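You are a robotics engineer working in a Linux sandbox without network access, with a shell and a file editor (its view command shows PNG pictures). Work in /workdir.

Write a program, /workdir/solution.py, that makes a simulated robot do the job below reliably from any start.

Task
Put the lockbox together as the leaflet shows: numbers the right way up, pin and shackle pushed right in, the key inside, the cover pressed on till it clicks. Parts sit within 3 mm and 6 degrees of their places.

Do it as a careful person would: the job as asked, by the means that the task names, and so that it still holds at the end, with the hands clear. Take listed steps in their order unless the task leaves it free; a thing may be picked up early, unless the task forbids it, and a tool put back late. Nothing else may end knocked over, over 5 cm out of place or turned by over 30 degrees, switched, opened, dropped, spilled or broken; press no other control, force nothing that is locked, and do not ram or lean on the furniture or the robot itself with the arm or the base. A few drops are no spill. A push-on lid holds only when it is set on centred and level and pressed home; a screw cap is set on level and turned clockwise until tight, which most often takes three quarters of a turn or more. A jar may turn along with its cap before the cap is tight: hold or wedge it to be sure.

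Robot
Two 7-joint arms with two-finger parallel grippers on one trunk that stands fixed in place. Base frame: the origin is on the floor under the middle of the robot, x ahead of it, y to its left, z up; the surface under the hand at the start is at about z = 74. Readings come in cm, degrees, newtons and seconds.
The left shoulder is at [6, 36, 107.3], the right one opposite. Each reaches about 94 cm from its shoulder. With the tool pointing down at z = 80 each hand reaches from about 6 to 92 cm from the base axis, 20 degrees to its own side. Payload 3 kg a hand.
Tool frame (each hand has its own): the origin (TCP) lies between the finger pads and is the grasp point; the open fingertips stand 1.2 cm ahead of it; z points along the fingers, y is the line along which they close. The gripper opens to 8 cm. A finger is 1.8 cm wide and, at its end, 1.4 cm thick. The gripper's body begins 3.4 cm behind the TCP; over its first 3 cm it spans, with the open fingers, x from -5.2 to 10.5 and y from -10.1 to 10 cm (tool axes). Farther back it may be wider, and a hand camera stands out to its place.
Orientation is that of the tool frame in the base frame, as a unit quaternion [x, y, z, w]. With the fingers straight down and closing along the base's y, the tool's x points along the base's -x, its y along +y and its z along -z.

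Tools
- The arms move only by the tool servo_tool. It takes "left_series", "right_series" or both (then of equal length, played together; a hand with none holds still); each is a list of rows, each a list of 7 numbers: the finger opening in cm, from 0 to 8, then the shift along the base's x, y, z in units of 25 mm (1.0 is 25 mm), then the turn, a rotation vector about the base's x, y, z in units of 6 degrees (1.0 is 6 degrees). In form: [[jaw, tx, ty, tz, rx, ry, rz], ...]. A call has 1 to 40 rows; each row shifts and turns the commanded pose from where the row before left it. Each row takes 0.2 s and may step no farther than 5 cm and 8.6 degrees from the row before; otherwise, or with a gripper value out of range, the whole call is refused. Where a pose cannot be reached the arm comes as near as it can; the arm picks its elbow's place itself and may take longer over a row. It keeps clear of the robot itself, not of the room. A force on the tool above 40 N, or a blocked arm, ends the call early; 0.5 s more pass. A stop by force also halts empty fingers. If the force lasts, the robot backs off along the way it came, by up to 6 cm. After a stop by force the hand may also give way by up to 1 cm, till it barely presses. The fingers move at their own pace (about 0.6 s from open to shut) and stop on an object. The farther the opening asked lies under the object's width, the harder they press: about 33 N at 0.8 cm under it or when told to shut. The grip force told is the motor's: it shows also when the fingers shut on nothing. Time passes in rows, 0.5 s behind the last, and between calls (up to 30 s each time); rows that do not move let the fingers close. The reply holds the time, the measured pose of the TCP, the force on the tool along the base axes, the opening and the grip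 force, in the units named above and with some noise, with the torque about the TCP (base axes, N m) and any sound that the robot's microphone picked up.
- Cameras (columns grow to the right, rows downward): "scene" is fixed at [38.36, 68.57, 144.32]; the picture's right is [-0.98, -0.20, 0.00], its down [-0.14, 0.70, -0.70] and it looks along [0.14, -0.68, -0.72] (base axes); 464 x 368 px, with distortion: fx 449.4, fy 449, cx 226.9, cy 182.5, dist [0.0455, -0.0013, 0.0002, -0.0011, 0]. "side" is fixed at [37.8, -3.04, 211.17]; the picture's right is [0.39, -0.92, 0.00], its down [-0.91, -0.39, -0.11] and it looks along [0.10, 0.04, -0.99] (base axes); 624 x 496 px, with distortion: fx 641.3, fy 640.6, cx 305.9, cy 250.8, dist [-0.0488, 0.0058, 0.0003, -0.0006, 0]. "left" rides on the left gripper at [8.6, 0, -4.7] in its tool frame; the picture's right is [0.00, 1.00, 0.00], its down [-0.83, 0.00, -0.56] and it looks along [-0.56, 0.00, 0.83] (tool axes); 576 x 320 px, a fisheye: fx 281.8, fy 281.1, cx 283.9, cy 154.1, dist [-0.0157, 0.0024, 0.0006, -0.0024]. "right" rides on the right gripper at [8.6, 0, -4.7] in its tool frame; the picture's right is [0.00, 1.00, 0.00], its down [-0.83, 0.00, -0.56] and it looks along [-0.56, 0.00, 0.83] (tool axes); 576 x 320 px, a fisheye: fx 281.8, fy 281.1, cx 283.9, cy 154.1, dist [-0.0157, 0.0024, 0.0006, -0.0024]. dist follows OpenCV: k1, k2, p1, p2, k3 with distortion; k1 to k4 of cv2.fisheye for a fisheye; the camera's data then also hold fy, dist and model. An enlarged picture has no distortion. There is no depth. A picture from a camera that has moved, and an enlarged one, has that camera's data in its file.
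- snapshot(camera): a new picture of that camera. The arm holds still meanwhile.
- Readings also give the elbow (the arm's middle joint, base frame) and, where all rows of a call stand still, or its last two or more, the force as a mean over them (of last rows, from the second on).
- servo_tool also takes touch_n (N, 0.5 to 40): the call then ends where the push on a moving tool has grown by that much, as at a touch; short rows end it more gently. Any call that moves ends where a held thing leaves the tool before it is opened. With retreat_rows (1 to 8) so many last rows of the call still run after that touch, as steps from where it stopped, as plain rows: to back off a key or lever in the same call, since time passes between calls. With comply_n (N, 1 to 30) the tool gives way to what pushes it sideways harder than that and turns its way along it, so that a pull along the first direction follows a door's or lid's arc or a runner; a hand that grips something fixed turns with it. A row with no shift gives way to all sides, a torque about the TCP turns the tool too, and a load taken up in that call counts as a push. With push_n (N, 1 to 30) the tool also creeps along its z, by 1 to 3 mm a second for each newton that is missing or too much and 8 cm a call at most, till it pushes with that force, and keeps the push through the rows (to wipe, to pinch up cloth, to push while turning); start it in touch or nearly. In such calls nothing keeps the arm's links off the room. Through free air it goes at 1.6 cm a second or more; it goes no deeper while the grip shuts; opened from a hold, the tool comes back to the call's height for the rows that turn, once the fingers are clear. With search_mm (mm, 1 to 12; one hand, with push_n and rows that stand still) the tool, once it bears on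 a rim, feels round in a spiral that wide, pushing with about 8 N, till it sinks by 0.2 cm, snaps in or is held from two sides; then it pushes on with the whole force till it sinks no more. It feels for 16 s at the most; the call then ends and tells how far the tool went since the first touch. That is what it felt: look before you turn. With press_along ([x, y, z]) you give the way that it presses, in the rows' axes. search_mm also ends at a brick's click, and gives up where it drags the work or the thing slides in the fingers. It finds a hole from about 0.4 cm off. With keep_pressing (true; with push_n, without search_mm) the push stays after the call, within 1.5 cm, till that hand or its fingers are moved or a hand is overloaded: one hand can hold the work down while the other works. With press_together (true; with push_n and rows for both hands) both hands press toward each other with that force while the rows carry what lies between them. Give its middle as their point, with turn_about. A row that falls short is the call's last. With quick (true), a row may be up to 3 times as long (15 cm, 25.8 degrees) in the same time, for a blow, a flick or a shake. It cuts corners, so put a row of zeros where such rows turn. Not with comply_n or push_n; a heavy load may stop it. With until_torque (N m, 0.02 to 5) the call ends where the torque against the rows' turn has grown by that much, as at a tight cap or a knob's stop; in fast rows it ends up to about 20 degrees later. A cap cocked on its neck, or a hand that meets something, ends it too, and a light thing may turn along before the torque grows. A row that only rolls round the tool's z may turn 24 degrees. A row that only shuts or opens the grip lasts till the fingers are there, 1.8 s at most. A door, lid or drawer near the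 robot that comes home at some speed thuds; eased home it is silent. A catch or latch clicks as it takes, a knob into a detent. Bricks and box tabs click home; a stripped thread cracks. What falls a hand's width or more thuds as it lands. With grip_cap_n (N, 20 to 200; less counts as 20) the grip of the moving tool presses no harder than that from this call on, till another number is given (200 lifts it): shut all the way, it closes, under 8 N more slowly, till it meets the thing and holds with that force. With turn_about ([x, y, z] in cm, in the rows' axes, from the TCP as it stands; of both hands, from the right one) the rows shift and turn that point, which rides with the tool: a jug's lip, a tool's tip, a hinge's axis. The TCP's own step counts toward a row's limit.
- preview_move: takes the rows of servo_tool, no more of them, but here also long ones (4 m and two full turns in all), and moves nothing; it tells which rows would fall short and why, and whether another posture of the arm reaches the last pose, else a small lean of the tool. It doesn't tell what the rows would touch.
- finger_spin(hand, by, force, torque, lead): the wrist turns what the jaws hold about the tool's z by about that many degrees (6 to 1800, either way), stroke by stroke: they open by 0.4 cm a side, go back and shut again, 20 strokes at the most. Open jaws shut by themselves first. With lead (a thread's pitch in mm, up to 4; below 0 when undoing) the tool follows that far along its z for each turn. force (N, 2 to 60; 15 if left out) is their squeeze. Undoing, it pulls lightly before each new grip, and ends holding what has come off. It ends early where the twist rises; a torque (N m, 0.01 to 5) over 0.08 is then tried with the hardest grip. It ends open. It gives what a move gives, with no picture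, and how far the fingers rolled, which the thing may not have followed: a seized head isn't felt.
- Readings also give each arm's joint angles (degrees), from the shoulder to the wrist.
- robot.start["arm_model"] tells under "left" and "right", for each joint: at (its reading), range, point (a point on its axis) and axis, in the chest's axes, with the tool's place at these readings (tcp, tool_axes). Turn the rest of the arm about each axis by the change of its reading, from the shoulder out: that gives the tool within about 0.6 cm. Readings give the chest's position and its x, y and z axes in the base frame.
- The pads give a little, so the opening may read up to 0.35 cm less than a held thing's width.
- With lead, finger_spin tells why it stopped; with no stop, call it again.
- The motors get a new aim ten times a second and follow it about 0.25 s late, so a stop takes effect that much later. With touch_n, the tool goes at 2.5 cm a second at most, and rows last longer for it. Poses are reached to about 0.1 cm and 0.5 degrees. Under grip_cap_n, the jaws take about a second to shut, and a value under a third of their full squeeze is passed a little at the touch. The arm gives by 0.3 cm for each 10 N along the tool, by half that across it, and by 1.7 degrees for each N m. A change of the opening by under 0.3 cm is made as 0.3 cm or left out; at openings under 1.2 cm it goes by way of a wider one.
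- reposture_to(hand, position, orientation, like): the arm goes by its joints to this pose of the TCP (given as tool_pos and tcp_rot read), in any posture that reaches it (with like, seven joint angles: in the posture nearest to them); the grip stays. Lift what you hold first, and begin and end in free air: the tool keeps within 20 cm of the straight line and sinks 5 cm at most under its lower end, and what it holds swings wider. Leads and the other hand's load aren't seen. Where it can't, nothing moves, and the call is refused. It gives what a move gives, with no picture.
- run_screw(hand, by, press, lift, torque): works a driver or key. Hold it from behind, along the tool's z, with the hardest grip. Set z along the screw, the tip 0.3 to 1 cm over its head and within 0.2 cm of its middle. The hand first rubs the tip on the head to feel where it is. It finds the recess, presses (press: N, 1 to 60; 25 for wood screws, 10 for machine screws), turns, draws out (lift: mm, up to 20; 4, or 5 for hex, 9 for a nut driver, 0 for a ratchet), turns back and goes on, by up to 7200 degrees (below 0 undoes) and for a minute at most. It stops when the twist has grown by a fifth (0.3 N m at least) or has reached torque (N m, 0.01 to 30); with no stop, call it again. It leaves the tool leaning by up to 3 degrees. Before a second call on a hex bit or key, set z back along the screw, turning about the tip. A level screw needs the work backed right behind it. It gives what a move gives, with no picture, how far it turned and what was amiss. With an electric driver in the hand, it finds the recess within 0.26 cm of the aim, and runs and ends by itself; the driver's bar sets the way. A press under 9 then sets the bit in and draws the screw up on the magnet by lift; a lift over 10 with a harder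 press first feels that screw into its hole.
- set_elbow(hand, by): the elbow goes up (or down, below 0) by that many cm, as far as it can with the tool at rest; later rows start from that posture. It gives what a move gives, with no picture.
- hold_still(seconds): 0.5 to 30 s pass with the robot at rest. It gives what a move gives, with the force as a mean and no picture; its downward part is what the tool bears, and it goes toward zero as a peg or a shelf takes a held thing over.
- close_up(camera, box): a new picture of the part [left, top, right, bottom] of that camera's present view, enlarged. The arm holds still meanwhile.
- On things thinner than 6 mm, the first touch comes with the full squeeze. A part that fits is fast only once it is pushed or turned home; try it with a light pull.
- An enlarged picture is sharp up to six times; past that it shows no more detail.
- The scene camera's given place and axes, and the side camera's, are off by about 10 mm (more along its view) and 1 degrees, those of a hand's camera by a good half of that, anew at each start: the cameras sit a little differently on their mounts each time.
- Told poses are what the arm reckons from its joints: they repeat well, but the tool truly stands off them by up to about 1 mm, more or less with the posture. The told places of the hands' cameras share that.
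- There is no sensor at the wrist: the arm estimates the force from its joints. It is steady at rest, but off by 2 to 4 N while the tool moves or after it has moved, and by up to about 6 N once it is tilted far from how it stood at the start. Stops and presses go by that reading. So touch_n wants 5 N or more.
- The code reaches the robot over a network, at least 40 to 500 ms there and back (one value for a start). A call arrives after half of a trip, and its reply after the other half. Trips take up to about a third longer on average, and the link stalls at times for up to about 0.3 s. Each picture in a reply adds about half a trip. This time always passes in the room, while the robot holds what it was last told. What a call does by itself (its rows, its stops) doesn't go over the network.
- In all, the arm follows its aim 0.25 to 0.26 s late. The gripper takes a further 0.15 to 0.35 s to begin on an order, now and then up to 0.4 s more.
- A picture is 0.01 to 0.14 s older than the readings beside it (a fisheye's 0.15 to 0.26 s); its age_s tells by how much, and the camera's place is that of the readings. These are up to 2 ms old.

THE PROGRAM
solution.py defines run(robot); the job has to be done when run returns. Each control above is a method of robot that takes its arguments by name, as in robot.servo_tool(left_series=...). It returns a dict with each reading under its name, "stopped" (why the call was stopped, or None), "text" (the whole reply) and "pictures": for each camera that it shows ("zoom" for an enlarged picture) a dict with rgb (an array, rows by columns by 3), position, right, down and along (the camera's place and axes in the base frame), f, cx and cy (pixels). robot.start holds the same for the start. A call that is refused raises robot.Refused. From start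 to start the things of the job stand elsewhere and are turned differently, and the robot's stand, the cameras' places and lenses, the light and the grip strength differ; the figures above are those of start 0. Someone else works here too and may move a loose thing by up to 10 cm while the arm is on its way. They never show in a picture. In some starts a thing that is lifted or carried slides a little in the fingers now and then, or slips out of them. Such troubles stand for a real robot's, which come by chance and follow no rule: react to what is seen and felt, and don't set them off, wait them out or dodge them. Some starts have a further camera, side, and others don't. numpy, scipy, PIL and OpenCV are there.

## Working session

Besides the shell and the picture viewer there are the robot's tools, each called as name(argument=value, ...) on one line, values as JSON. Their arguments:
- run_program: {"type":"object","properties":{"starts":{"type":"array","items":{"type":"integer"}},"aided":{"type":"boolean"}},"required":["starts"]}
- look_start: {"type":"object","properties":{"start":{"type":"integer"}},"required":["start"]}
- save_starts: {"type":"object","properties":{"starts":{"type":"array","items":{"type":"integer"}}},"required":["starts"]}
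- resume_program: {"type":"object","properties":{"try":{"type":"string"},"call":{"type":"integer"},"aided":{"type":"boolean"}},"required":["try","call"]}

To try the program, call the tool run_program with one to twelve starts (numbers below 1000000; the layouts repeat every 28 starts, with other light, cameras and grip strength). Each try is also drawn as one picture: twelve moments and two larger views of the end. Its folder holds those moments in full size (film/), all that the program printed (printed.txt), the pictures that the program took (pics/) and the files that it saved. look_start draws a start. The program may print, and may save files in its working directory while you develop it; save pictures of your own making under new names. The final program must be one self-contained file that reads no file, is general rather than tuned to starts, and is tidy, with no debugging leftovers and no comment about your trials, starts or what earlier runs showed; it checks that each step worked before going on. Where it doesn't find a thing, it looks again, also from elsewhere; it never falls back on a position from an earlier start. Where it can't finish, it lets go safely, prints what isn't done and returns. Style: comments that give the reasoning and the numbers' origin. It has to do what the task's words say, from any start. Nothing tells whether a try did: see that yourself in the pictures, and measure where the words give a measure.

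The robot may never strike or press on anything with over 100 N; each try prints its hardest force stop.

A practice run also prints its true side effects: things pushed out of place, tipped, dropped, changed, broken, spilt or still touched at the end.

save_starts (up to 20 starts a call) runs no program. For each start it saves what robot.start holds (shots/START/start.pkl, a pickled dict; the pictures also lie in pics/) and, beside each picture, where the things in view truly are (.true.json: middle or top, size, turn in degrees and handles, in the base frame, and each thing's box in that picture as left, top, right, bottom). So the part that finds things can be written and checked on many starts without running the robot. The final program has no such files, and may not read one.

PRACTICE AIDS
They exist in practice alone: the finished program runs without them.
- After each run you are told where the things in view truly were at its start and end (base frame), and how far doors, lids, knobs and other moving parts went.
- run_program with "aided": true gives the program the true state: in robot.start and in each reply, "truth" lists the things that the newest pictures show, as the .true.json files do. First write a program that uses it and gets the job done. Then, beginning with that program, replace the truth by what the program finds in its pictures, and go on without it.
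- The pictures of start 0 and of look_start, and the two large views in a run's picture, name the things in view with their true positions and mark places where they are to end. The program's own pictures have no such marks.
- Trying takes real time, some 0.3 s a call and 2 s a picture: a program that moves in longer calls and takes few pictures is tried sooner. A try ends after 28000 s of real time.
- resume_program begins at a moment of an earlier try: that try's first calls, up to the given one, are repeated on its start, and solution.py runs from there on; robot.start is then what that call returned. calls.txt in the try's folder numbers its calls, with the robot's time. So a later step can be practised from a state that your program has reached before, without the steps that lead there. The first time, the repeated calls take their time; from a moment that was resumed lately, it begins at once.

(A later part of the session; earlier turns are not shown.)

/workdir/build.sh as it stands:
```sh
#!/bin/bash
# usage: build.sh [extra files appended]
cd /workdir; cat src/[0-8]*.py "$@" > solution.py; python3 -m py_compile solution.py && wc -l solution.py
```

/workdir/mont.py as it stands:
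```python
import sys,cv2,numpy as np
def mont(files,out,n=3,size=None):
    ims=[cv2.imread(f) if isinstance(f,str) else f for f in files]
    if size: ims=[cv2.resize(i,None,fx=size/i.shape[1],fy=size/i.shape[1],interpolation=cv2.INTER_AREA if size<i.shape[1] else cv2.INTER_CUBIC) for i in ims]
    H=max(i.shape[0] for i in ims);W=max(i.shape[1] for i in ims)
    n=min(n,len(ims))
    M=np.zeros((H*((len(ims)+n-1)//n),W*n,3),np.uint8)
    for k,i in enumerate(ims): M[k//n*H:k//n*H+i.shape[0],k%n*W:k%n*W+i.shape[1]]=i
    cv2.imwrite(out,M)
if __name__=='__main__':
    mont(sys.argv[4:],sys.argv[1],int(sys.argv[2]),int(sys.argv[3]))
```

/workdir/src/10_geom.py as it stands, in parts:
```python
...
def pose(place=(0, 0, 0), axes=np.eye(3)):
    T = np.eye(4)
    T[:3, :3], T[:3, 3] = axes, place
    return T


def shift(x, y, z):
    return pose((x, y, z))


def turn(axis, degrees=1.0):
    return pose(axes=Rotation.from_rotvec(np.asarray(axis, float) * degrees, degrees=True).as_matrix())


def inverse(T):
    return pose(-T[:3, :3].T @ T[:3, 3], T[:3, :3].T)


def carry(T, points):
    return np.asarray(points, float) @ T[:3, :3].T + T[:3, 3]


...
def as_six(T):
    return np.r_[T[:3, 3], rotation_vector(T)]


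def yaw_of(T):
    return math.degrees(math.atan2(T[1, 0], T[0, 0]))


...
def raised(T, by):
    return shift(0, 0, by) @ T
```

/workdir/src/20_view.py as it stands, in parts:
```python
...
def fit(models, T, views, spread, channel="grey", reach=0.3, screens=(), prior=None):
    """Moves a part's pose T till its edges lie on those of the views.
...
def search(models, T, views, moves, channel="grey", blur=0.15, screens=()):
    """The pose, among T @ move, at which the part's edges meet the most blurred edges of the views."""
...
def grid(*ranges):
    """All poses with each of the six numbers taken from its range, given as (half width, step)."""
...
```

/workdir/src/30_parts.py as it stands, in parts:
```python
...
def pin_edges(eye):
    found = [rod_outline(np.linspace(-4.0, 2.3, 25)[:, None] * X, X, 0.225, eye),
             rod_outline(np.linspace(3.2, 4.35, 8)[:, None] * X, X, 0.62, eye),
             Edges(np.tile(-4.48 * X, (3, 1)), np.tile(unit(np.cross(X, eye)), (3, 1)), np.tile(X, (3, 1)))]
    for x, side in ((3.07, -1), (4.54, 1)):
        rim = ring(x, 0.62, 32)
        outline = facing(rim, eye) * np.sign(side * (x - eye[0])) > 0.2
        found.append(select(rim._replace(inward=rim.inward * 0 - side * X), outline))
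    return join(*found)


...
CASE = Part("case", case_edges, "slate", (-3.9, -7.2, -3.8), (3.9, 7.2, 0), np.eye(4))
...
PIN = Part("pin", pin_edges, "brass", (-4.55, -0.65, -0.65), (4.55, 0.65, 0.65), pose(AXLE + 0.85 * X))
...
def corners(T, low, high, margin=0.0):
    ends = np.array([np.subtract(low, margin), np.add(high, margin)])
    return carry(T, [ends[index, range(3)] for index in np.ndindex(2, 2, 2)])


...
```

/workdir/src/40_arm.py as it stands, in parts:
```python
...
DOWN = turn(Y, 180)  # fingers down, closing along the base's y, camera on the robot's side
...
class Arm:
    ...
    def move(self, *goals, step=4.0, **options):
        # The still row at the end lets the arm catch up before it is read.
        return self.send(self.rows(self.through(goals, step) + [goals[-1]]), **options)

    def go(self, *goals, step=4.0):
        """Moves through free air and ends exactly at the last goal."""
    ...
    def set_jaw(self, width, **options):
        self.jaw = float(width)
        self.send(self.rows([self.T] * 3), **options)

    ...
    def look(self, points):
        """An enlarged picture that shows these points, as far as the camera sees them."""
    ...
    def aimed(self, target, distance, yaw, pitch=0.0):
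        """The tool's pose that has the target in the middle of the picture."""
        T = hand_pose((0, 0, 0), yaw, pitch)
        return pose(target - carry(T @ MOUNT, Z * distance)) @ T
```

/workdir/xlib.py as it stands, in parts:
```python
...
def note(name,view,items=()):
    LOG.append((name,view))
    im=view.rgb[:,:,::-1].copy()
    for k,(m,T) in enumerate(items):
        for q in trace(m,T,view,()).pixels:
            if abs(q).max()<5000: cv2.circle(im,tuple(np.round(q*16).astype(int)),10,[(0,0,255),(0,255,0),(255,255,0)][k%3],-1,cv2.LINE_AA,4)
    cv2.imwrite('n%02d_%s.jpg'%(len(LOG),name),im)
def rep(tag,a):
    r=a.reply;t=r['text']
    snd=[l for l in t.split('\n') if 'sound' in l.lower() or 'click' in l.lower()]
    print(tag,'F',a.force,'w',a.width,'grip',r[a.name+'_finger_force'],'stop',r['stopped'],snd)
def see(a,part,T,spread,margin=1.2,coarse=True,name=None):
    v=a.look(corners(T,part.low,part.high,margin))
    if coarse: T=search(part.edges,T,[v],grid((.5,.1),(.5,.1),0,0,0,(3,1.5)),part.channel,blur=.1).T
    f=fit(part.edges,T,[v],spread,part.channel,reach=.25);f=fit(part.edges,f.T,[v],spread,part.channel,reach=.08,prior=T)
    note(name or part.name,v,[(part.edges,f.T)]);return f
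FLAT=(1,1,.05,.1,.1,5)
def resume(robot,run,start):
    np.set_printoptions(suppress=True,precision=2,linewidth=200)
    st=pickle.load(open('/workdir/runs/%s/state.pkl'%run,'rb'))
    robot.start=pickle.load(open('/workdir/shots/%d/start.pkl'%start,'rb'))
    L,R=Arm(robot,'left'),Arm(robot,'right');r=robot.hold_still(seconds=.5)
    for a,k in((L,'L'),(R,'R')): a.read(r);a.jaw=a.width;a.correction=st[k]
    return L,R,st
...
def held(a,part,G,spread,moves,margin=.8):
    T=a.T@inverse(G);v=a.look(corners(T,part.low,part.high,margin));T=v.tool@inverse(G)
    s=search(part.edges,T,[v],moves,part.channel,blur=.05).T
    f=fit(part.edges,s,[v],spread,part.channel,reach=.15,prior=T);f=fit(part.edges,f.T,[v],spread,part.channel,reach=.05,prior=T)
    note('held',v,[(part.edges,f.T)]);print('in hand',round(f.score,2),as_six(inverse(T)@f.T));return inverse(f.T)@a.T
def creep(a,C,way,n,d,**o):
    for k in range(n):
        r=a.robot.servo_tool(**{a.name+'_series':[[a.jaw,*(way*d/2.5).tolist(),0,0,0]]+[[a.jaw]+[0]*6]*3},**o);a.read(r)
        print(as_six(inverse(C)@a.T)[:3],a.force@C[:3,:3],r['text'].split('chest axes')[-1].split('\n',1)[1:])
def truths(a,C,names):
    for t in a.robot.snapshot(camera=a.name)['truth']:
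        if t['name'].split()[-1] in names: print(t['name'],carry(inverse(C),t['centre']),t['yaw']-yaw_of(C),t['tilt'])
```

resume_program(try="013_start13", call=126, aided=true)

```text
start 13: the program ran to its end; ended at 254 s after 73 calls; force stops 0; side effects: none; picture: runs/018_start13/film.png
truly, at the start (base frame, cm): lockbox case middle [68.3, -3.0, 75.9], turned -90.0 degrees; number wheel middle [58.7, -12.7, 75.5], turned 133.0 degrees; number wheel middle [57.0, -2.3, 75.5], turned 152.0 degrees; number wheel middle [56.2, -7.4, 75.5], turned 60.0 degrees; axle pin middle [53.6, -36.8, 74.5], turned -8.0 degrees; steel shackle middle [77.2, -21.5, 76.2], turned -75.0 degrees; door key middle [49.9, 0.3, 74.5], turned -60.0 degrees; lockbox cover middle [53.0, 20.0, 76.5], turned -108.0 degrees; cover rest block middle [53.0, 20.0, 75.2], turned -108.0 degrees; wheel holder middle [56.0, -25.0, 74.8], turned -90.0 degrees; shackle block middle [76.0, -21.8, 74.9], turned -75.0 degrees; leaflet middle [94.2, 0.5, 87.3], turned -92.0 degrees
truly, at the end (base frame, cm): lockbox case middle [37.3, 3.2, 75.9], turned -135.0 degrees; number wheel middle [38.7, 4.2, 76.8], turned -135.0 degrees; number wheel middle [37.5, 3.0, 76.9], turned -135.0 degrees; number wheel middle [36.2, 1.7, 76.8], turned -135.0 degrees; axle pin middle [33.1, -4.2, 74.5], turned -115.0 degrees; steel shackle middle [77.2, -21.5, 76.2], turned -75.0 degrees; door key middle [49.9, 0.3, 74.5], turned -60.0 degrees; lockbox cover middle [53.0, 20.0, 76.5], turned -108.0 degrees; cover rest block middle [53.0, 20.0, 75.2], turned -108.0 degrees; wheel holder middle [56.0, -25.0, 74.8], turned -90.0 degrees
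pin 0.8313253012048193 [ 53.29 -36.88  74.41  -0.23  -3.27  -7.87]
down F [ 1.5 -0.7 -0.6] w 3.6 grip 0.1 stop None []
grip F [ 1.5 -0.7 -0.5] w 1.19 grip 27.8 stop None []
192.7 1.19 28.2 None
in hand 0.85 [ 0.05 -0.03  0.05  0.    1.65  0.25]
194.7 1.19 27.5 None
in hand 0.9 [ 0.03 -0.03  0.04  0.    1.39  0.25]
196.8 1.19 27.7 None
in hand 0.91 [ 0.06 -0.03  0.05 -0.    1.75  0.26]
198.8 1.19 27.9 None
in hand 0.9 [ 0.02 -0.03  0.06  0.    1.28  0.27]
200.9 1.19 28.2 None
in hand 0.87 [ 0.07 -0.03  0.05  0.    1.82  0.25]
202.9 1.19 28.0 None
in hand 0.87 [ 0.05 -0.03  0.06  0.    1.66  0.28]
204.9 1.19 27.6 None
in hand 0.79 [ 0.1  -0.03  0.06 -0.    2.25  0.24]
in hand 0.9 [ 0.07 -0.03  0.06 -0.    1.83  0.26]
case 0.9731800766283525 [-0.05 -0.02 -0.05  0.01 -0.01  0.  ]
in hand 0.89 [-0.03  0.    0.04 -0.    0.16 -0.04]
[ 7.79 -0.11 -0.02 -0.01  0.43  0.18] [-1.48  0.21  0.5 ] stopped in row 4 (right hand): the force on the tool changed by as muc
lockbox case [-0.04 -0.06 -1.79] -0.1091643390517163 0
axle pin [ 8.17  2.18 -3.19] 19.890835660948284 72
[ 7.29  0.2  -0.62] [-0.35  0.64 -0.4 ] []
[ 7.17  0.15 -0.62] [ 0.    0.71 -0.6 ] []
[ 6.98  0.19 -0.6 ] [ 0.07  0.64 -0.7 ] []
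[ 6.81  0.16 -0.64] [-0.07  0.78 -0.4 ] []
[ 6.65  0.21 -0.63] [ 0.07  0.78 -0.7 ] []
[ 6.52  0.15 -0.6 ] [-0.07  0.78 -0.6 ] []
[ 6.35  0.21 -0.61] [-0.28  0.71 -0.8 ] []
[ 6.23  0.15 -0.61] [-0.07  0.92 -0.5 ] []
[ 6.07  0.21 -0.61] [ 0.    0.85 -0.3 ] []
[ 5.86  0.17 -0.59] [0.21 0.64 0.1 ] []
[ 5.73  0.19 -0.58] [0.64 0.64 0.1 ] []
[ 5.58  0.19 -0.59] [0.64 0.92 0.2 ] []
[ 5.43  0.14 -0.57] [0.36 0.78 0.3 ] []
[ 5.26  0.19 -0.59] [0.07 0.64 0.4 ] []
lockbox case [-0.04 -0.06 -1.79] -0.1091643390517163 0
axle pin [ 8.17  2.18 -3.19] 19.890835660948284 72
```

```bash
cd /workdir && python3 mont.py v/a.png 4 400 runs/018_start13/n1[0-3]*.jpg
```

```text
(no output)
```

View /workdir/v/a.png

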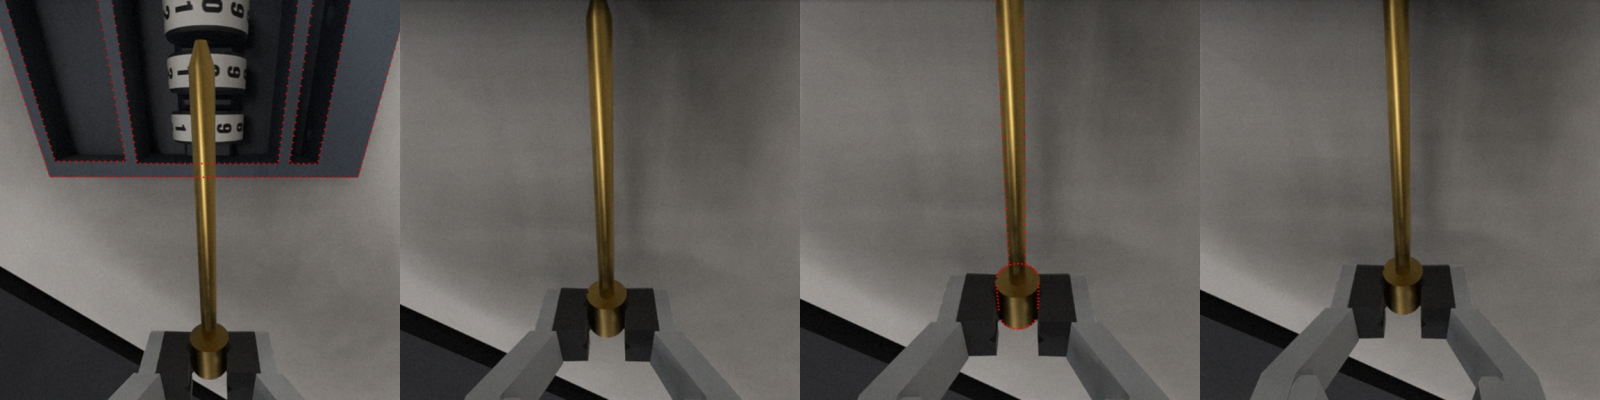

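```bash
cd /workdir && sed -i 's/X, 0.225, eye)/X, 0.233, eye)/' src/30_parts.py && cat > exp.py <<'EOF'
def run(robot):
    L,R,st=resume(robot,'013_start13',13);C=st['C'];a=R
    P=pose((53.6,-36.8,74.43))@turn(Z,-8)@turn(Y,-3.3)
    G=shift(4.0,0,0)@turn(Y,3.3)@shift(0,0,.7)@DOWN
    a.set_jaw(3.5);a.go(raised(a.T,4));a.go(raised(P@G,9));f=see(a,PIN,P,(1,1,.05,.001,.3,5));P=f.T;print('pin',f.score,as_six(P))
    a.go(raised(P@G,2));a.go(P@G,step=.7);rep('down',a);a.set_jaw(0);rep('grip',a);a.go(raised(P@G,9),step=2)
    H=C@PIN.home
    a.go(raised(H@shift(4,0,0)@G,7))
    G2=held(a,PIN,G,(.3,.1,.1,.001,5,2),grid((.5,.05),(.1,.05),0,0,(4,1),(1,.5)))
    G2=held(a,PIN,G,(.3,.1,.02,.001,.05,2),grid((.5,.05),(.1,.05),0,0,0,(1,.5)))
    f=see(a,CASE,C,FLAT);print('case',f.score,as_six(inverse(C)@f.T));C=f.T;H=C@PIN.home
    a.go(raised(H@shift(8.2,0,0)@G2,7))
    for dz in(.5,.4,.3,.2,.1,0,-.1,-.2,-.3,-.4,-.5):
        a.go(H@shift(8.0,0,dz)@G2,step=1.);t0=carry(inverse(C)@a.T@inverse(G2),(-4.5,0,0))
        s=a.move(H@shift(6.9,0,dz)@G2,step=.15,touch_n=6);print(dz,t0,carry(inverse(C)@a.T@inverse(G2),(-4.5,0,0)),a.force@C[:3,:3],s and s[:18])
        a.move(H@shift(8.0,0,dz)@G2,step=.3)
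    held(a,PIN,G,(.3,.1,.1,.001,5,2),grid((.5,.05),(.1,.05),0,0,(4,1),(1,.5)));truths(a,C,('case','pin'))
    pickle.dump(dict(st,C=C,G2=G2),open('state.pkl','wb'))
EOF
./build.sh xlib.py exp.py
```

```text
651 solution.py
```

resume_program(try="013_start13", call=126, aided=true)

```text
start 13: the program ran to its end; ended at 278 s after 79 calls; force stops 0; side effects: lockbox pin is still touched; picture: runs/019_start13/film.png
truly, at the start (base frame, cm): lockbox case middle [68.3, -3.0, 75.9], turned -90.0 degrees; number wheel middle [58.7, -12.7, 75.5], turned 133.0 degrees; number wheel middle [57.0, -2.3, 75.5], turned 152.0 degrees; number wheel middle [56.2, -7.4, 75.5], turned 60.0 degrees; axle pin middle [53.6, -36.8, 74.5], turned -8.0 degrees; steel shackle middle [77.2, -21.5, 76.2], turned -75.0 degrees; door key middle [49.9, 0.3, 74.5], turned -60.0 degrees; lockbox cover middle [53.0, 20.0, 76.5], turned -108.0 degrees; cover rest block middle [53.0, 20.0, 75.2], turned -108.0 degrees; wheel holder middle [56.0, -25.0, 74.8], turned -90.0 degrees; shackle block middle [76.0, -21.8, 74.9], turned -75.0 degrees; leaflet middle [94.2, 0.5, 87.3], turned -92.0 degrees
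truly, at the end (base frame, cm): lockbox case middle [37.6, 3.5, 75.9], turned -135.0 degrees; number wheel middle [39.0, 4.6, 76.8], turned -135.0 degrees; number wheel middle [37.8, 3.3, 76.8], turned -135.0 degrees; number wheel middle [36.5, 2.0, 76.8], turned -135.0 degrees; axle pin middle [31.4, -3.2, 76.4], turned -135.0 degrees; steel shackle middle [77.2, -21.5, 76.2], turned -75.0 degrees; door key middle [49.9, 0.3, 74.5], turned -60.0 degrees; lockbox cover middle [53.0, 20.0, 76.5], turned -108.0 degrees; wheel holder middle [56.0, -25.0, 74.8], turned -90.0 degrees; cover rest block middle [53.0, 20.0, 75.2], turned -108.0 degrees
pin 0.8554216867469879 [ 53.3  -36.87  74.4   -0.23  -3.28  -7.84]
down F [ 1.7  0.8 -1. ] w 3.6 grip 0.0 stop None []
grip F [ 2.   0.8 -1.2] w 1.19 grip 28.3 stop None []
in hand 0.93 [ 0.09 -0.   -0.04  0.    1.79 -0.08]
in hand 0.71 [-0.05 -0.   -0.   -0.    0.    0.03]
case 0.97265625 [-0.06 -0.03 -0.04  0.01 -0.01  0.01]
0.5 [ 4.41  0.25 -0.42] [ 4.06  0.25 -0.46] [ 0.71  0.85 -0.3 ] stopped in row 5 (
0.4 [ 4.36  0.18 -0.47] [ 3.93  0.19 -0.41] [-0.42 -0.14 -0.8 ] stopped in row 6 (
0.3 [ 4.33  0.25 -0.59] [ 3.28  0.15 -0.6 ] [-0.14 -0.14 -2.2 ] None
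0.2 [ 4.33  0.25 -0.64] [ 3.26  0.16 -0.71] [-0.14 -0.57 -1.  ] None
0.1 [ 4.35  0.21 -0.77] [ 3.18  0.17 -0.76] [-0.71 -1.13 -1.  ] None
0 [ 4.35  0.13 -0.88] [ 3.84  0.14 -0.95] [-0.56  0.71 -1.7 ] stopped in row 6 (
-0.1 [ 4.35  0.2  -1.01] [ 3.78  0.19 -0.99] [-0.42  0.57 -1.3 ] stopped in row 7 (
-0.2 [ 4.36  0.18 -1.08] [ 3.63  0.18 -1.15] [-0.28  0.   -1.9 ] stopped in row 8 (
-0.3 [ 4.32  0.26 -1.23] [ 3.58  0.1  -1.18] [-1.06  1.2  -0.1 ] stopped in row 8 (
-0.4 [ 4.35  0.22 -1.38] [ 3.55  0.26 -1.24] [-0.7   1.13  0.4 ] stopped in row 8 (
-0.5 [ 4.33  0.25 -1.48] [ 3.52  0.13 -1.36] [ 5.38  1.4  -0.2 ] None
in hand 0.94 [ 0.05 -0.02 -0.02 -0.    1.58  0.18]
lockbox case [-0.45 -0.05 -1.79] -0.11869800940738173 0
axle pin [ 8.67  0.29 -1.29] -0.11869800940738173 29
```

```bash
cd /workdir && cat > exp.py <<'EOF'
def run(robot):
    L,R,st=resume(robot,'013_start13',13);C=st['C'];a=R
    P=pose((53.6,-36.8,74.43))@turn(Z,-8)@turn(Y,-3.3)
    G=shift(4.0,0,0)@turn(Y,3.3)@shift(0,0,.7)@DOWN
    a.set_jaw(3.5);a.go(raised(a.T,4));a.go(raised(P@G,9));f=see(a,PIN,P,(1,1,.05,.001,.3,5));P=f.T;print('pin',f.score,as_six(P))
    a.go(raised(P@G,2));a.go(P@G,step=.7);note('open',a.look(corners(P,PIN.low,PIN.high,.8)));a.set_jaw(0);note('shut',a.look(corners(P,PIN.low,PIN.high,.8)));a.go(raised(P@G,9),step=2)
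    H=C@PIN.home
    a.go(raised(H@shift(4,0,0)@G,7))
    G2=held(a,PIN,G,(.3,.1,.02,.001,.05,2),grid((.5,.05),(.1,.05),0,0,0,(1,.5)))
    f=see(a,CASE,C,(1,1,.3,.1,.1,5));print('case',f.score,as_six(inverse(C)@f.T));C=f.T;H=C@PIN.home
    a.go(raised(H@shift(8.2,0,0)@G2,7));a.go(H@shift(8.1,0,0)@G2,step=1.)
    L.set_jaw(8);tgt=carry(C,(4.5,0,-1));L.go(L.aimed(tgt,33,yaw_of(C)+90,11));print(L.T[:3,3],L.reply['left_elbow'])
    for it in range(2):
        own=a.look(corners(a.T@inverse(G2),PIN.low,PIN.high,.8));P=a.T@inverse(G2)
        v=L.look(corners(C,(-4,-7.2,-4),(11,7.2,0)))
        s=search(CASE.edges,C,[v],grid((.5,.1),(.5,.1),(.5,.1),0,0,0),'slate',blur=.1).T
        f=fit(CASE.edges,s,[v],(1,1,1,.3,.3,.3),'slate',reach=.2,prior=C);f=fit(CASE.edges,f.T,[v],(1,1,1,.3,.3,.3),'slate',reach=.08,prior=C);print('left case',f.score,as_six(inverse(C)@f.T))
        v.camera=C@inverse(f.T)@v.camera
        s=search(PIN.edges,P,[v,own],grid(0,0,(.3,.05),0,(3,.5),0),'brass',blur=.05).T
        g=fit(PIN.edges,s,[v,own],(.3,.1,.2,.001,5,2),'brass',reach=.1,prior=P);print('stereo',g.score,as_six(inverse(P)@g.T),'tip',carry(inverse(C)@g.T,(-4.5,0,0)))
        note('left',v,[(CASE.edges,C),(PIN.edges,g.T)]);note('own',own,[(PIN.edges,g.T)])
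        G2=inverse(g.T)@a.T;a.go(H@shift(8.1,0,0)@G2,step=1.)
    for x in(6.5,5,3.5,2,1,.5):
        s=a.move(H@shift(x,0,0)@G2,step=.25,touch_n=6);print(as_six(inverse(H)@a.T@inverse(G2)),a.force@C[:3,:3],s and s[:18])
        if s: return
    a.set_jaw(3);a.move(shift(*C[:3,0]*2.5)@a.T,step=1);a.set_jaw(0)
    truths(a,C,('case','pin'))
    a.go(C@shift(7.2,.2,-.6)@DOWN)
    pickle.dump(dict(st,C=C,G2=G2),open('state.pkl','wb'))
    creep(a,C,-C[:3,0],10,.15)
    a.move(C@shift(7.4,.2,-.6)@DOWN,step=1);a.go(raised(a.T,6));truths(a,C,('case','pin'))
EOF
./build.sh xlib.py exp.py
```

```text
664 solution.py
```

resume_program(try="013_start13", call=126, aided=true)

```text
start 13: the program crashed; ended at 214 s after 34 calls; force stops 0; side effects: lockbox pin is still touched; picture: runs/020_start13/film.png
truly, at the start (base frame, cm): lockbox case middle [68.3, -3.0, 75.9], turned -90.0 degrees; number wheel middle [58.7, -12.7, 75.5], turned 133.0 degrees; number wheel middle [57.0, -2.3, 75.5], turned 152.0 degrees; number wheel middle [56.2, -7.4, 75.5], turned 60.0 degrees; axle pin middle [53.6, -36.8, 74.5], turned -8.0 degrees; steel shackle middle [77.2, -21.5, 76.2], turned -75.0 degrees; door key middle [49.9, 0.3, 74.5], turned -60.0 degrees; lockbox cover middle [53.0, 20.0, 76.5], turned -108.0 degrees; cover rest block middle [53.0, 20.0, 75.2], turned -108.0 degrees; wheel holder middle [56.0, -25.0, 74.8], turned -90.0 degrees; shackle block middle [76.0, -21.8, 74.9], turned -75.0 degrees; leaflet middle [94.2, 0.5, 87.3], turned -92.0 degrees
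truly, at the end (base frame, cm): lockbox case middle [37.3, 3.1, 75.9], turned -135.0 degrees; number wheel middle [38.6, 4.2, 76.8], turned -135.0 degrees; number wheel middle [37.4, 2.9, 76.9], turned -135.0 degrees; number wheel middle [36.1, 1.6, 76.8], turned -135.0 degrees; axle pin middle [31.3, -3.3, 76.9], turned -135.0 degrees; steel shackle middle [77.2, -21.5, 76.2], turned -75.0 degrees; door key middle [49.9, 0.3, 74.5], turned -60.0 degrees; lockbox cover middle [53.0, 20.0, 76.5], turned -108.0 degrees; wheel holder middle [56.0, -25.0, 74.8], turned -90.0 degrees; cover rest block middle [53.0, 20.0, 75.2], turned -108.0 degrees
pin 0.8313253012048193 [ 53.36 -36.88  74.41  -0.23  -3.28  -7.86]
in hand 0.79 [-0.05  0.01 -0.   -0.    0.   -0.27]
case 0.9731800766283525 [-0.06 -0.04 -0.04  0.01 -0.01  0.02]
Traceback (most recent call last):
  File "solution.py", line 645, in run
    L.set_jaw(8);tgt=carry(C,(4.5,0,-1));L.go(L.aimed(tgt,33,yaw_of(C)+90,11));print(L.T[:3,3],L.reply['left_elbow'])
                                         ~~~~^^^^^^^^^^^^^^^^^^^^^^^^^^^^^^^^^
  File "solution.py", line 544, in go
    raise Trouble(f"the {self.name} hand didn't get where it was sent ({stopped or 'out of reach'})")
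<run_path>.Trouble: the left hand didn't get where it was sent (out of reach)
```

```bash
cd /workdir; ls; wc -l src/*.py xlib.py exp*.py; cat src/10_geom.py src/20_view.py
```

```text
__pycache__
base.py
build.sh
c1.py
c2.py
c3.py
c4.py
d1.py
d2.py
d3.py
d4.py
d5.py
d6.py
dev.py
exp.py
exp_a.py
exp_b.py
geo0.py
lay.py
m0.py
m1.py
m2.py
m3.py
m4.py
m5.py
m6.py
mont.py
pics
runs
shots
solution.py
src
start0
v
xlib.py
   72 src/10_geom.py
  239 src/20_view.py
  113 src/30_parts.py
  166 src/40_arm.py
   43 xlib.py
   31 exp.py
   58 exp_a.py
   38 exp_b.py
  760 total
import math
from collections import namedtuple

import cv2
import numpy as np
from scipy import ndimage
from scipy.spatial.transform import Rotation

# ---------------------------------------------------------------------------
# Poses: 4 x 4 matrices, cm and degrees
# ---------------------------------------------------------------------------

X, Y, Z = np.eye(3)


def unit(v):
    v = np.asarray(v, float)
    return v / np.maximum(np.linalg.norm(v, axis=-1, keepdims=True), 1e-12)


def pose(place=(0, 0, 0), axes=np.eye(3)):
    T = np.eye(4)
    T[:3, :3], T[:3, 3] = axes, place
    return T


def shift(x, y, z):
    return pose((x, y, z))


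def turn(axis, degrees=1.0):
    return pose(axes=Rotation.from_rotvec(np.asarray(axis, float) * degrees, degrees=True).as_matrix())


def inverse(T):
    return pose(-T[:3, :3].T @ T[:3, 3], T[:3, :3].T)


def carry(T, points):
    return np.asarray(points, float) @ T[:3, :3].T + T[:3, 3]


def rotation_vector(T):
    return Rotation.from_matrix(T[:3, :3]).as_rotvec(degrees=True)


def as_pose(six):
    """Pose from a shift (cm) and a rotation vector (degrees)."""
    return pose(six[:3]) @ turn(six[3:])


def as_six(T):
    return np.r_[T[:3, 3], rotation_vector(T)]


def yaw_of(T):
    return math.degrees(math.atan2(T[1, 0], T[0, 0]))


def gap(A, B):
    """Distance and angle between two poses."""
    return np.linalg.norm(A[:3, 3] - B[:3, 3]), np.linalg.norm(rotation_vector(inverse(A) @ B))


def between(A, B, share):
    """The pose that lies this share of the straight way from A to B."""
    return pose(A[:3, 3] + share * (B[:3, 3] - A[:3, 3]),
                (turn(rotation_vector(B @ inverse(A)), share) @ A)[:3, :3])


def raised(T, by):
    return shift(0, 0, by) @ T


# ---------------------------------------------------------------------------
# Pictures, and fitting a part's edges to them
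# ---------------------------------------------------------------------------

class View:
    """An enlarged (hence undistorted) picture and the pose of its camera."""

    def __init__(self, picture, correction=np.eye(4)):
        self.rgb = picture["rgb"]
        self.f, self.centre = picture["f"], np.array([picture["cx"], picture["cy"]])
        u, _, vt = np.linalg.svd(np.array([picture["right"], picture["down"], picture["along"]]).T)
        self.told = pose(picture["position"], u @ vt)
        self.camera = self.told @ correction
        self.channels = {}

    @property
    def eye(self):
        return self.camera[:3, 3]

    def project(self, points):
        seen = carry(inverse(self.camera), points)
        return seen[..., :2] / np.maximum(seen[..., 2:], 1e-3) * self.f + self.centre

    def rays(self, pixels):
        flat = (np.asarray(pixels, float) - self.centre) / self.f
        return unit(np.concatenate([flat, np.ones_like(flat[..., :1])], -1) @ self.camera[:3, :3].T)

    def on_level(self, pixels, z):
        rays = self.rays(pixels)
        return self.eye + rays * ((z - self.eye[2]) / rays[..., 2:])

    def channel(self, name):
        """A picture in which the part is dark. Logarithms make a step independent of the light."""
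        if name not in self.channels:
            logs = np.log(cv2.GaussianBlur(self.rgb.astype(np.float32), (0, 0), 0.9) + 20)
            self.channels[name] = logs @ np.float32(CHANNELS[name])
        return self.channels[name]

    def sample(self, image, pixels):
        return ndimage.map_coordinates(image, [pixels[..., 1], pixels[..., 0]], order=1, cval=np.nan)


# Weights of log red, green and blue.
CHANNELS = {"grey": (1 / 3, 1 / 3, 1 / 3), "slate": (1.3, 0.0, -0.3), "brass": (-0.4, -0.6, 1.0),
            "steel": (1.0, 0.0, -1.0), "red": (-1.0, 1.0, 0.0)}

# Samples of a part's edges: points, their tangents, and vectors toward the darker side
# (zero where either side may be the darker one).
Edges = namedtuple("Edges", "points along inward")


def join(*edges):
    return Edges(*(np.concatenate(column) for column in zip(*edges)))


def select(edges, keep):
    return Edges(*(column[keep] for column in edges))


def line(a, b, inward, spacing=0.25):
    a, b = np.array(a, float), np.array(b, float)
    length = np.linalg.norm(b - a)
    # The ends are left out: the picture is blurred round a corner.
    margin = min(0.12 / length, 0.2)
    shares = np.linspace(margin, 1 - margin, max(3, int(length / spacing)))[:, None]
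    ones = np.ones_like(shares)
    return Edges(a + shares * (b - a), ones * (b - a) / length, ones * np.asarray(inward, float))


def opening(x0, x1, y0, y1, z, dark=1.0):
    """The rim of a rectangular opening in a level face."""
    return join(line((x0, y0, z), (x1, y0, z), Y * dark), line((x0, y1, z), (x1, y1, z), -Y * dark),
                line((x0, y0, z), (x0, y1, z), X * dark), line((x1, y0, z), (x1, y1, z), -X * dark))


def box_outline(low, high, eye):
    """The edges of a dark box at which a face that the eye sees meets one that it doesn't."""
    corners = np.array([low, high], float)
    seen = np.array([eye < corners[0], eye > corners[1]])
    found = []
    for k in range(3):
        i, j = (k + 1) % 3, (k + 2) % 3
        for side_i, side_j in np.ndindex(2, 2):
            if seen[side_i, i] != seen[side_j, j]:
                ends = corners.copy()
                ends[:, i], ends[:, j] = corners[side_i, i], corners[side_j, j]
                found.append(line(*ends, corners.mean(0) - ends.mean(0)))
    return join(*found)


def rod_outline(axis, along, radius, eye, dark=1.0):
    """Both outlines of a round rod, given points on its axis and its direction there."""
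    along = np.broadcast_to(along, axis.shape)
    sight = eye - axis
    sight -= along * (sight * along).sum(1, keepdims=True)
    lean = radius / np.linalg.norm(sight, axis=1, keepdims=True)
    sides = [unit(sight) * lean + sign * np.cross(along, unit(sight)) * np.sqrt(1 - lean ** 2)
             for sign in (1, -1)]
    return join(*(Edges(axis + radius * side, along, -side * dark) for side in sides))


def ring(x, radius, count=48):
    """A circle round the x axis; inward points to its middle."""
    angle = np.linspace(0, 2 * np.pi, count, endpoint=False)[:, None]
    out = np.cos(angle) * Y + np.sin(angle) * Z
    return Edges(x * X + radius * out, np.cross(X, out), -out)


def placed(T, edges):
    return Edges(carry(T, edges.points), edges.along @ T[:3, :3].T, edges.inward @ T[:3, :3].T)


def facing(edges, eye):
    """How squarely the eye looks at the outer side of each edge, from -1 to 1."""
    return -(unit(eye - edges.points) * edges.inward).sum(1)


def behind_box(points, eye, low, high):
    """Which points a box hides from the eye."""
    way = eye - points
    way = np.where(abs(way) < 1e-9, 1e-9, way)
    a, b = (np.asarray(low) - points) / way, (np.asarray(high) - points) / way
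    enter, leave = np.minimum(a, b).max(-1), np.maximum(a, b).min(-1)
    return (enter < leave) & (leave > 0) & (enter < 1)


Trace = namedtuple("Trace", "points pixels normals signed")


def trace(model, T, view, screens):
    """Where a model's visible edges lie in a view; screens are posed boxes that hide things."""
    edges = model(carry(inverse(T), view.eye))
    points = carry(T, edges.points)
    shown = np.ones(len(points), bool)
    for S, low, high in screens:
        shown &= ~behind_box(carry(inverse(S), points), carry(inverse(S), view.eye), low, high)
    edges, points = select(edges, shown), points[shown]
    pixels = view.project(points)
    normals = unit(view.project(carry(T, edges.points + 0.01 * edges.along)) - pixels)[:, ::-1] * (1, -1)
    darker = (normals * (view.project(carry(T, edges.points + 0.01 * edges.inward)) - pixels)).sum(1)
    return Trace(points, pixels, normals * np.where(darker > 0, -1, 1)[:, None], edges.inward.any(1))


def find_edges(view, channel, traced, reach):
    """For each traced point: how many pixels along its normal the best edge lies, and its slope."""
    steps = np.arange(-reach - 2, reach + 3)
    tangents = traced.normals[:, ::-1] * (1, -1)
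    grid = (traced.pixels[:, None, None] + traced.normals[:, None, None] * steps[:, None, None]
            + tangents[:, None, None] * np.array([-3, -1.5, 0, 1.5, 3])[:, None])
    profile = view.sample(view.channel(channel), grid).mean(2)
    slope = (profile[:, 2:] - profile[:, :-2]) / 2
    inside = np.isfinite(slope).all(1)
    slope = np.nan_to_num(np.where(traced.signed[:, None], slope, abs(slope)))
    a, b, c = slope[:, :-2], slope[:, 1:-1], slope[:, 2:]
    # The root keeps a strong edge farther off from outbidding a clear one close by.
    merit = np.sqrt(np.maximum(b, 0)) * ((b >= a) & (b >= c)) * (1 - 0.6 * (steps[2:-2] / reach) ** 2)
    rows, best = np.arange(len(merit)), merit.argmax(1)
    a, b, c = a[rows, best], b[rows, best], c[rows, best]
    offset = steps[2:-2][best] + np.clip(0.5 * (a - c) / np.minimum(a - 2 * b + c, -1e-9), -0.5, 0.5)
    return offset, np.where(merit[rows, best] > 0, b, 0), inside


FAINTEST_EDGE = 0.012  # slope of the log picture per pixel; the grain stays under half of this

Fit = namedtuple("Fit", "T score information", defaults=[None])


def fit(models, T, views, spread, channel="grey", reach=0.3, screens=(), prior=None):
    """Moves a part's pose T till its edges lie on those of the views.

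    models gives the part's edges for an eye (one for all views, or one each). spread tells how far
    the part may be from the prior, along and about its own axes. reach (cm) is how far off an edge
    is looked for at first. The score is the share of the edges in view that were found in place.
    """
    models = models if isinstance(models, list) else [models] * len(views)
    prior = T if prior is None else prior
    stiffness = np.diag(1 / np.asarray(spread, float) ** 2)
    for share in (1, 1, 0.7, 0.5, 0.3, 0.15, 0, 0):
        rows, misses, trusts, widths, count = [], [], [], [], 0
        for model, view in zip(models, views):
            traced = trace(model, T, view, screens)
            seen = carry(inverse(view.camera), traced.points)
            if not len(seen):
                continue
            pixels = int(np.clip(share * reach * view.f / max(np.median(seen[:, 2]), 1), 3, 60))
            offset, slope, inside = find_edges(view, channel, traced, pixels)
            # How an edge's pixel moves along its normal when its point moves, in the part's axes.
            pull = np.c_[traced.normals, -(traced.normals * seen[:, :2]).sum(1) / seen[:, 2]]
            pull = (pull * view.f / seen[:, 2:]) @ (inverse(T) @ view.camera)[:3, :3].T
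            lever = np.cross(carry(inverse(T), traced.points), pull) * math.radians(1)
            good = inside & (slope > FAINTEST_EDGE)
            count += inside.sum()
            rows.append(np.c_[pull, lever][good])
            misses.append(offset[good])
            trusts.append(np.minimum(slope[good] / (3 * FAINTEST_EDGE), 1))
            widths.append(np.full(good.sum(), pixels / 3))
        if count < 12:
            return Fit(T, 0.0)
        rows, misses, trusts, widths = (np.concatenate(v) for v in (rows, misses, trusts, widths))
        step, away = np.zeros(6), as_six(inverse(prior) @ T)
        for _ in range(6):
            weights = trusts / (1 + ((misses - rows @ step) / widths) ** 2) ** 2 / (2 * widths) ** 2
            information = rows.T @ (rows * weights[:, None]) + stiffness
            step = np.linalg.solve(information, rows.T @ (misses * weights) - stiffness @ away)
        T = T @ as_pose(step)
        score = (abs(misses - rows @ step) < 1.5).sum() / count
    return Fit(T, score, information)


def search(models, T, views, moves, channel="grey", blur=0.15, screens=()):
    """The pose, among T @ move, at which the part's edges meet the most blurred edges of the views."""
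    models = models if isinstance(models, list) else [models] * len(views)
    poses, merit = T @ moves, np.zeros(len(moves))
    for model, view in zip(models, views):
        traced = trace(model, T, view, screens)
        keep = slice(None, None, 1 + len(traced.points) // 120)
        own = carry(inverse(T), traced.points[keep])
        sigma = max(blur * view.f / np.linalg.norm(view.eye - T[:3, 3]), 1.0)
        down, across = np.gradient(cv2.GaussianBlur(view.channel(channel), (0, 0), sigma) * sigma)
        pixels = np.rint(view.project(own @ poses[:, :3, :3].transpose(0, 2, 1) + poses[:, None, :3, 3]))
        inside = ((pixels >= 0) & (pixels < down.shape[::-1])).all(-1)
        u, v = np.where(inside[..., None], pixels, 0).astype(int).transpose(2, 0, 1)
        slope = across[v, u] * traced.normals[keep, 0] + down[v, u] * traced.normals[keep, 1]
        slope = np.where(traced.signed[keep], slope, abs(slope))
        # Saturating the slope counts edges rather than their contrast.
        merit += (np.tanh(slope / 0.12) * inside).sum(1) / max(len(own), 1) / len(views)
    return Fit(poses[merit.argmax()], merit.max())


def grid(*ranges):
    """All poses with each of the six numbers taken from its range, given as (half width, step)."""
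    axes = [np.arange(-round(r[0] / r[1]), round(r[0] / r[1]) + 1) * r[1] if r else [0] for r in ranges]
    six = np.stack(np.meshgrid(*axes, indexing="ij"), -1).reshape(-1, 6).astype(float)
    moves = np.tile(np.eye(4), (len(six), 1, 1))
    moves[:, :3, :3] = Rotation.from_rotvec(six[:, 3:], degrees=True).as_matrix()
    moves[:, :3, 3] = six[:, :3]
    return moves
```

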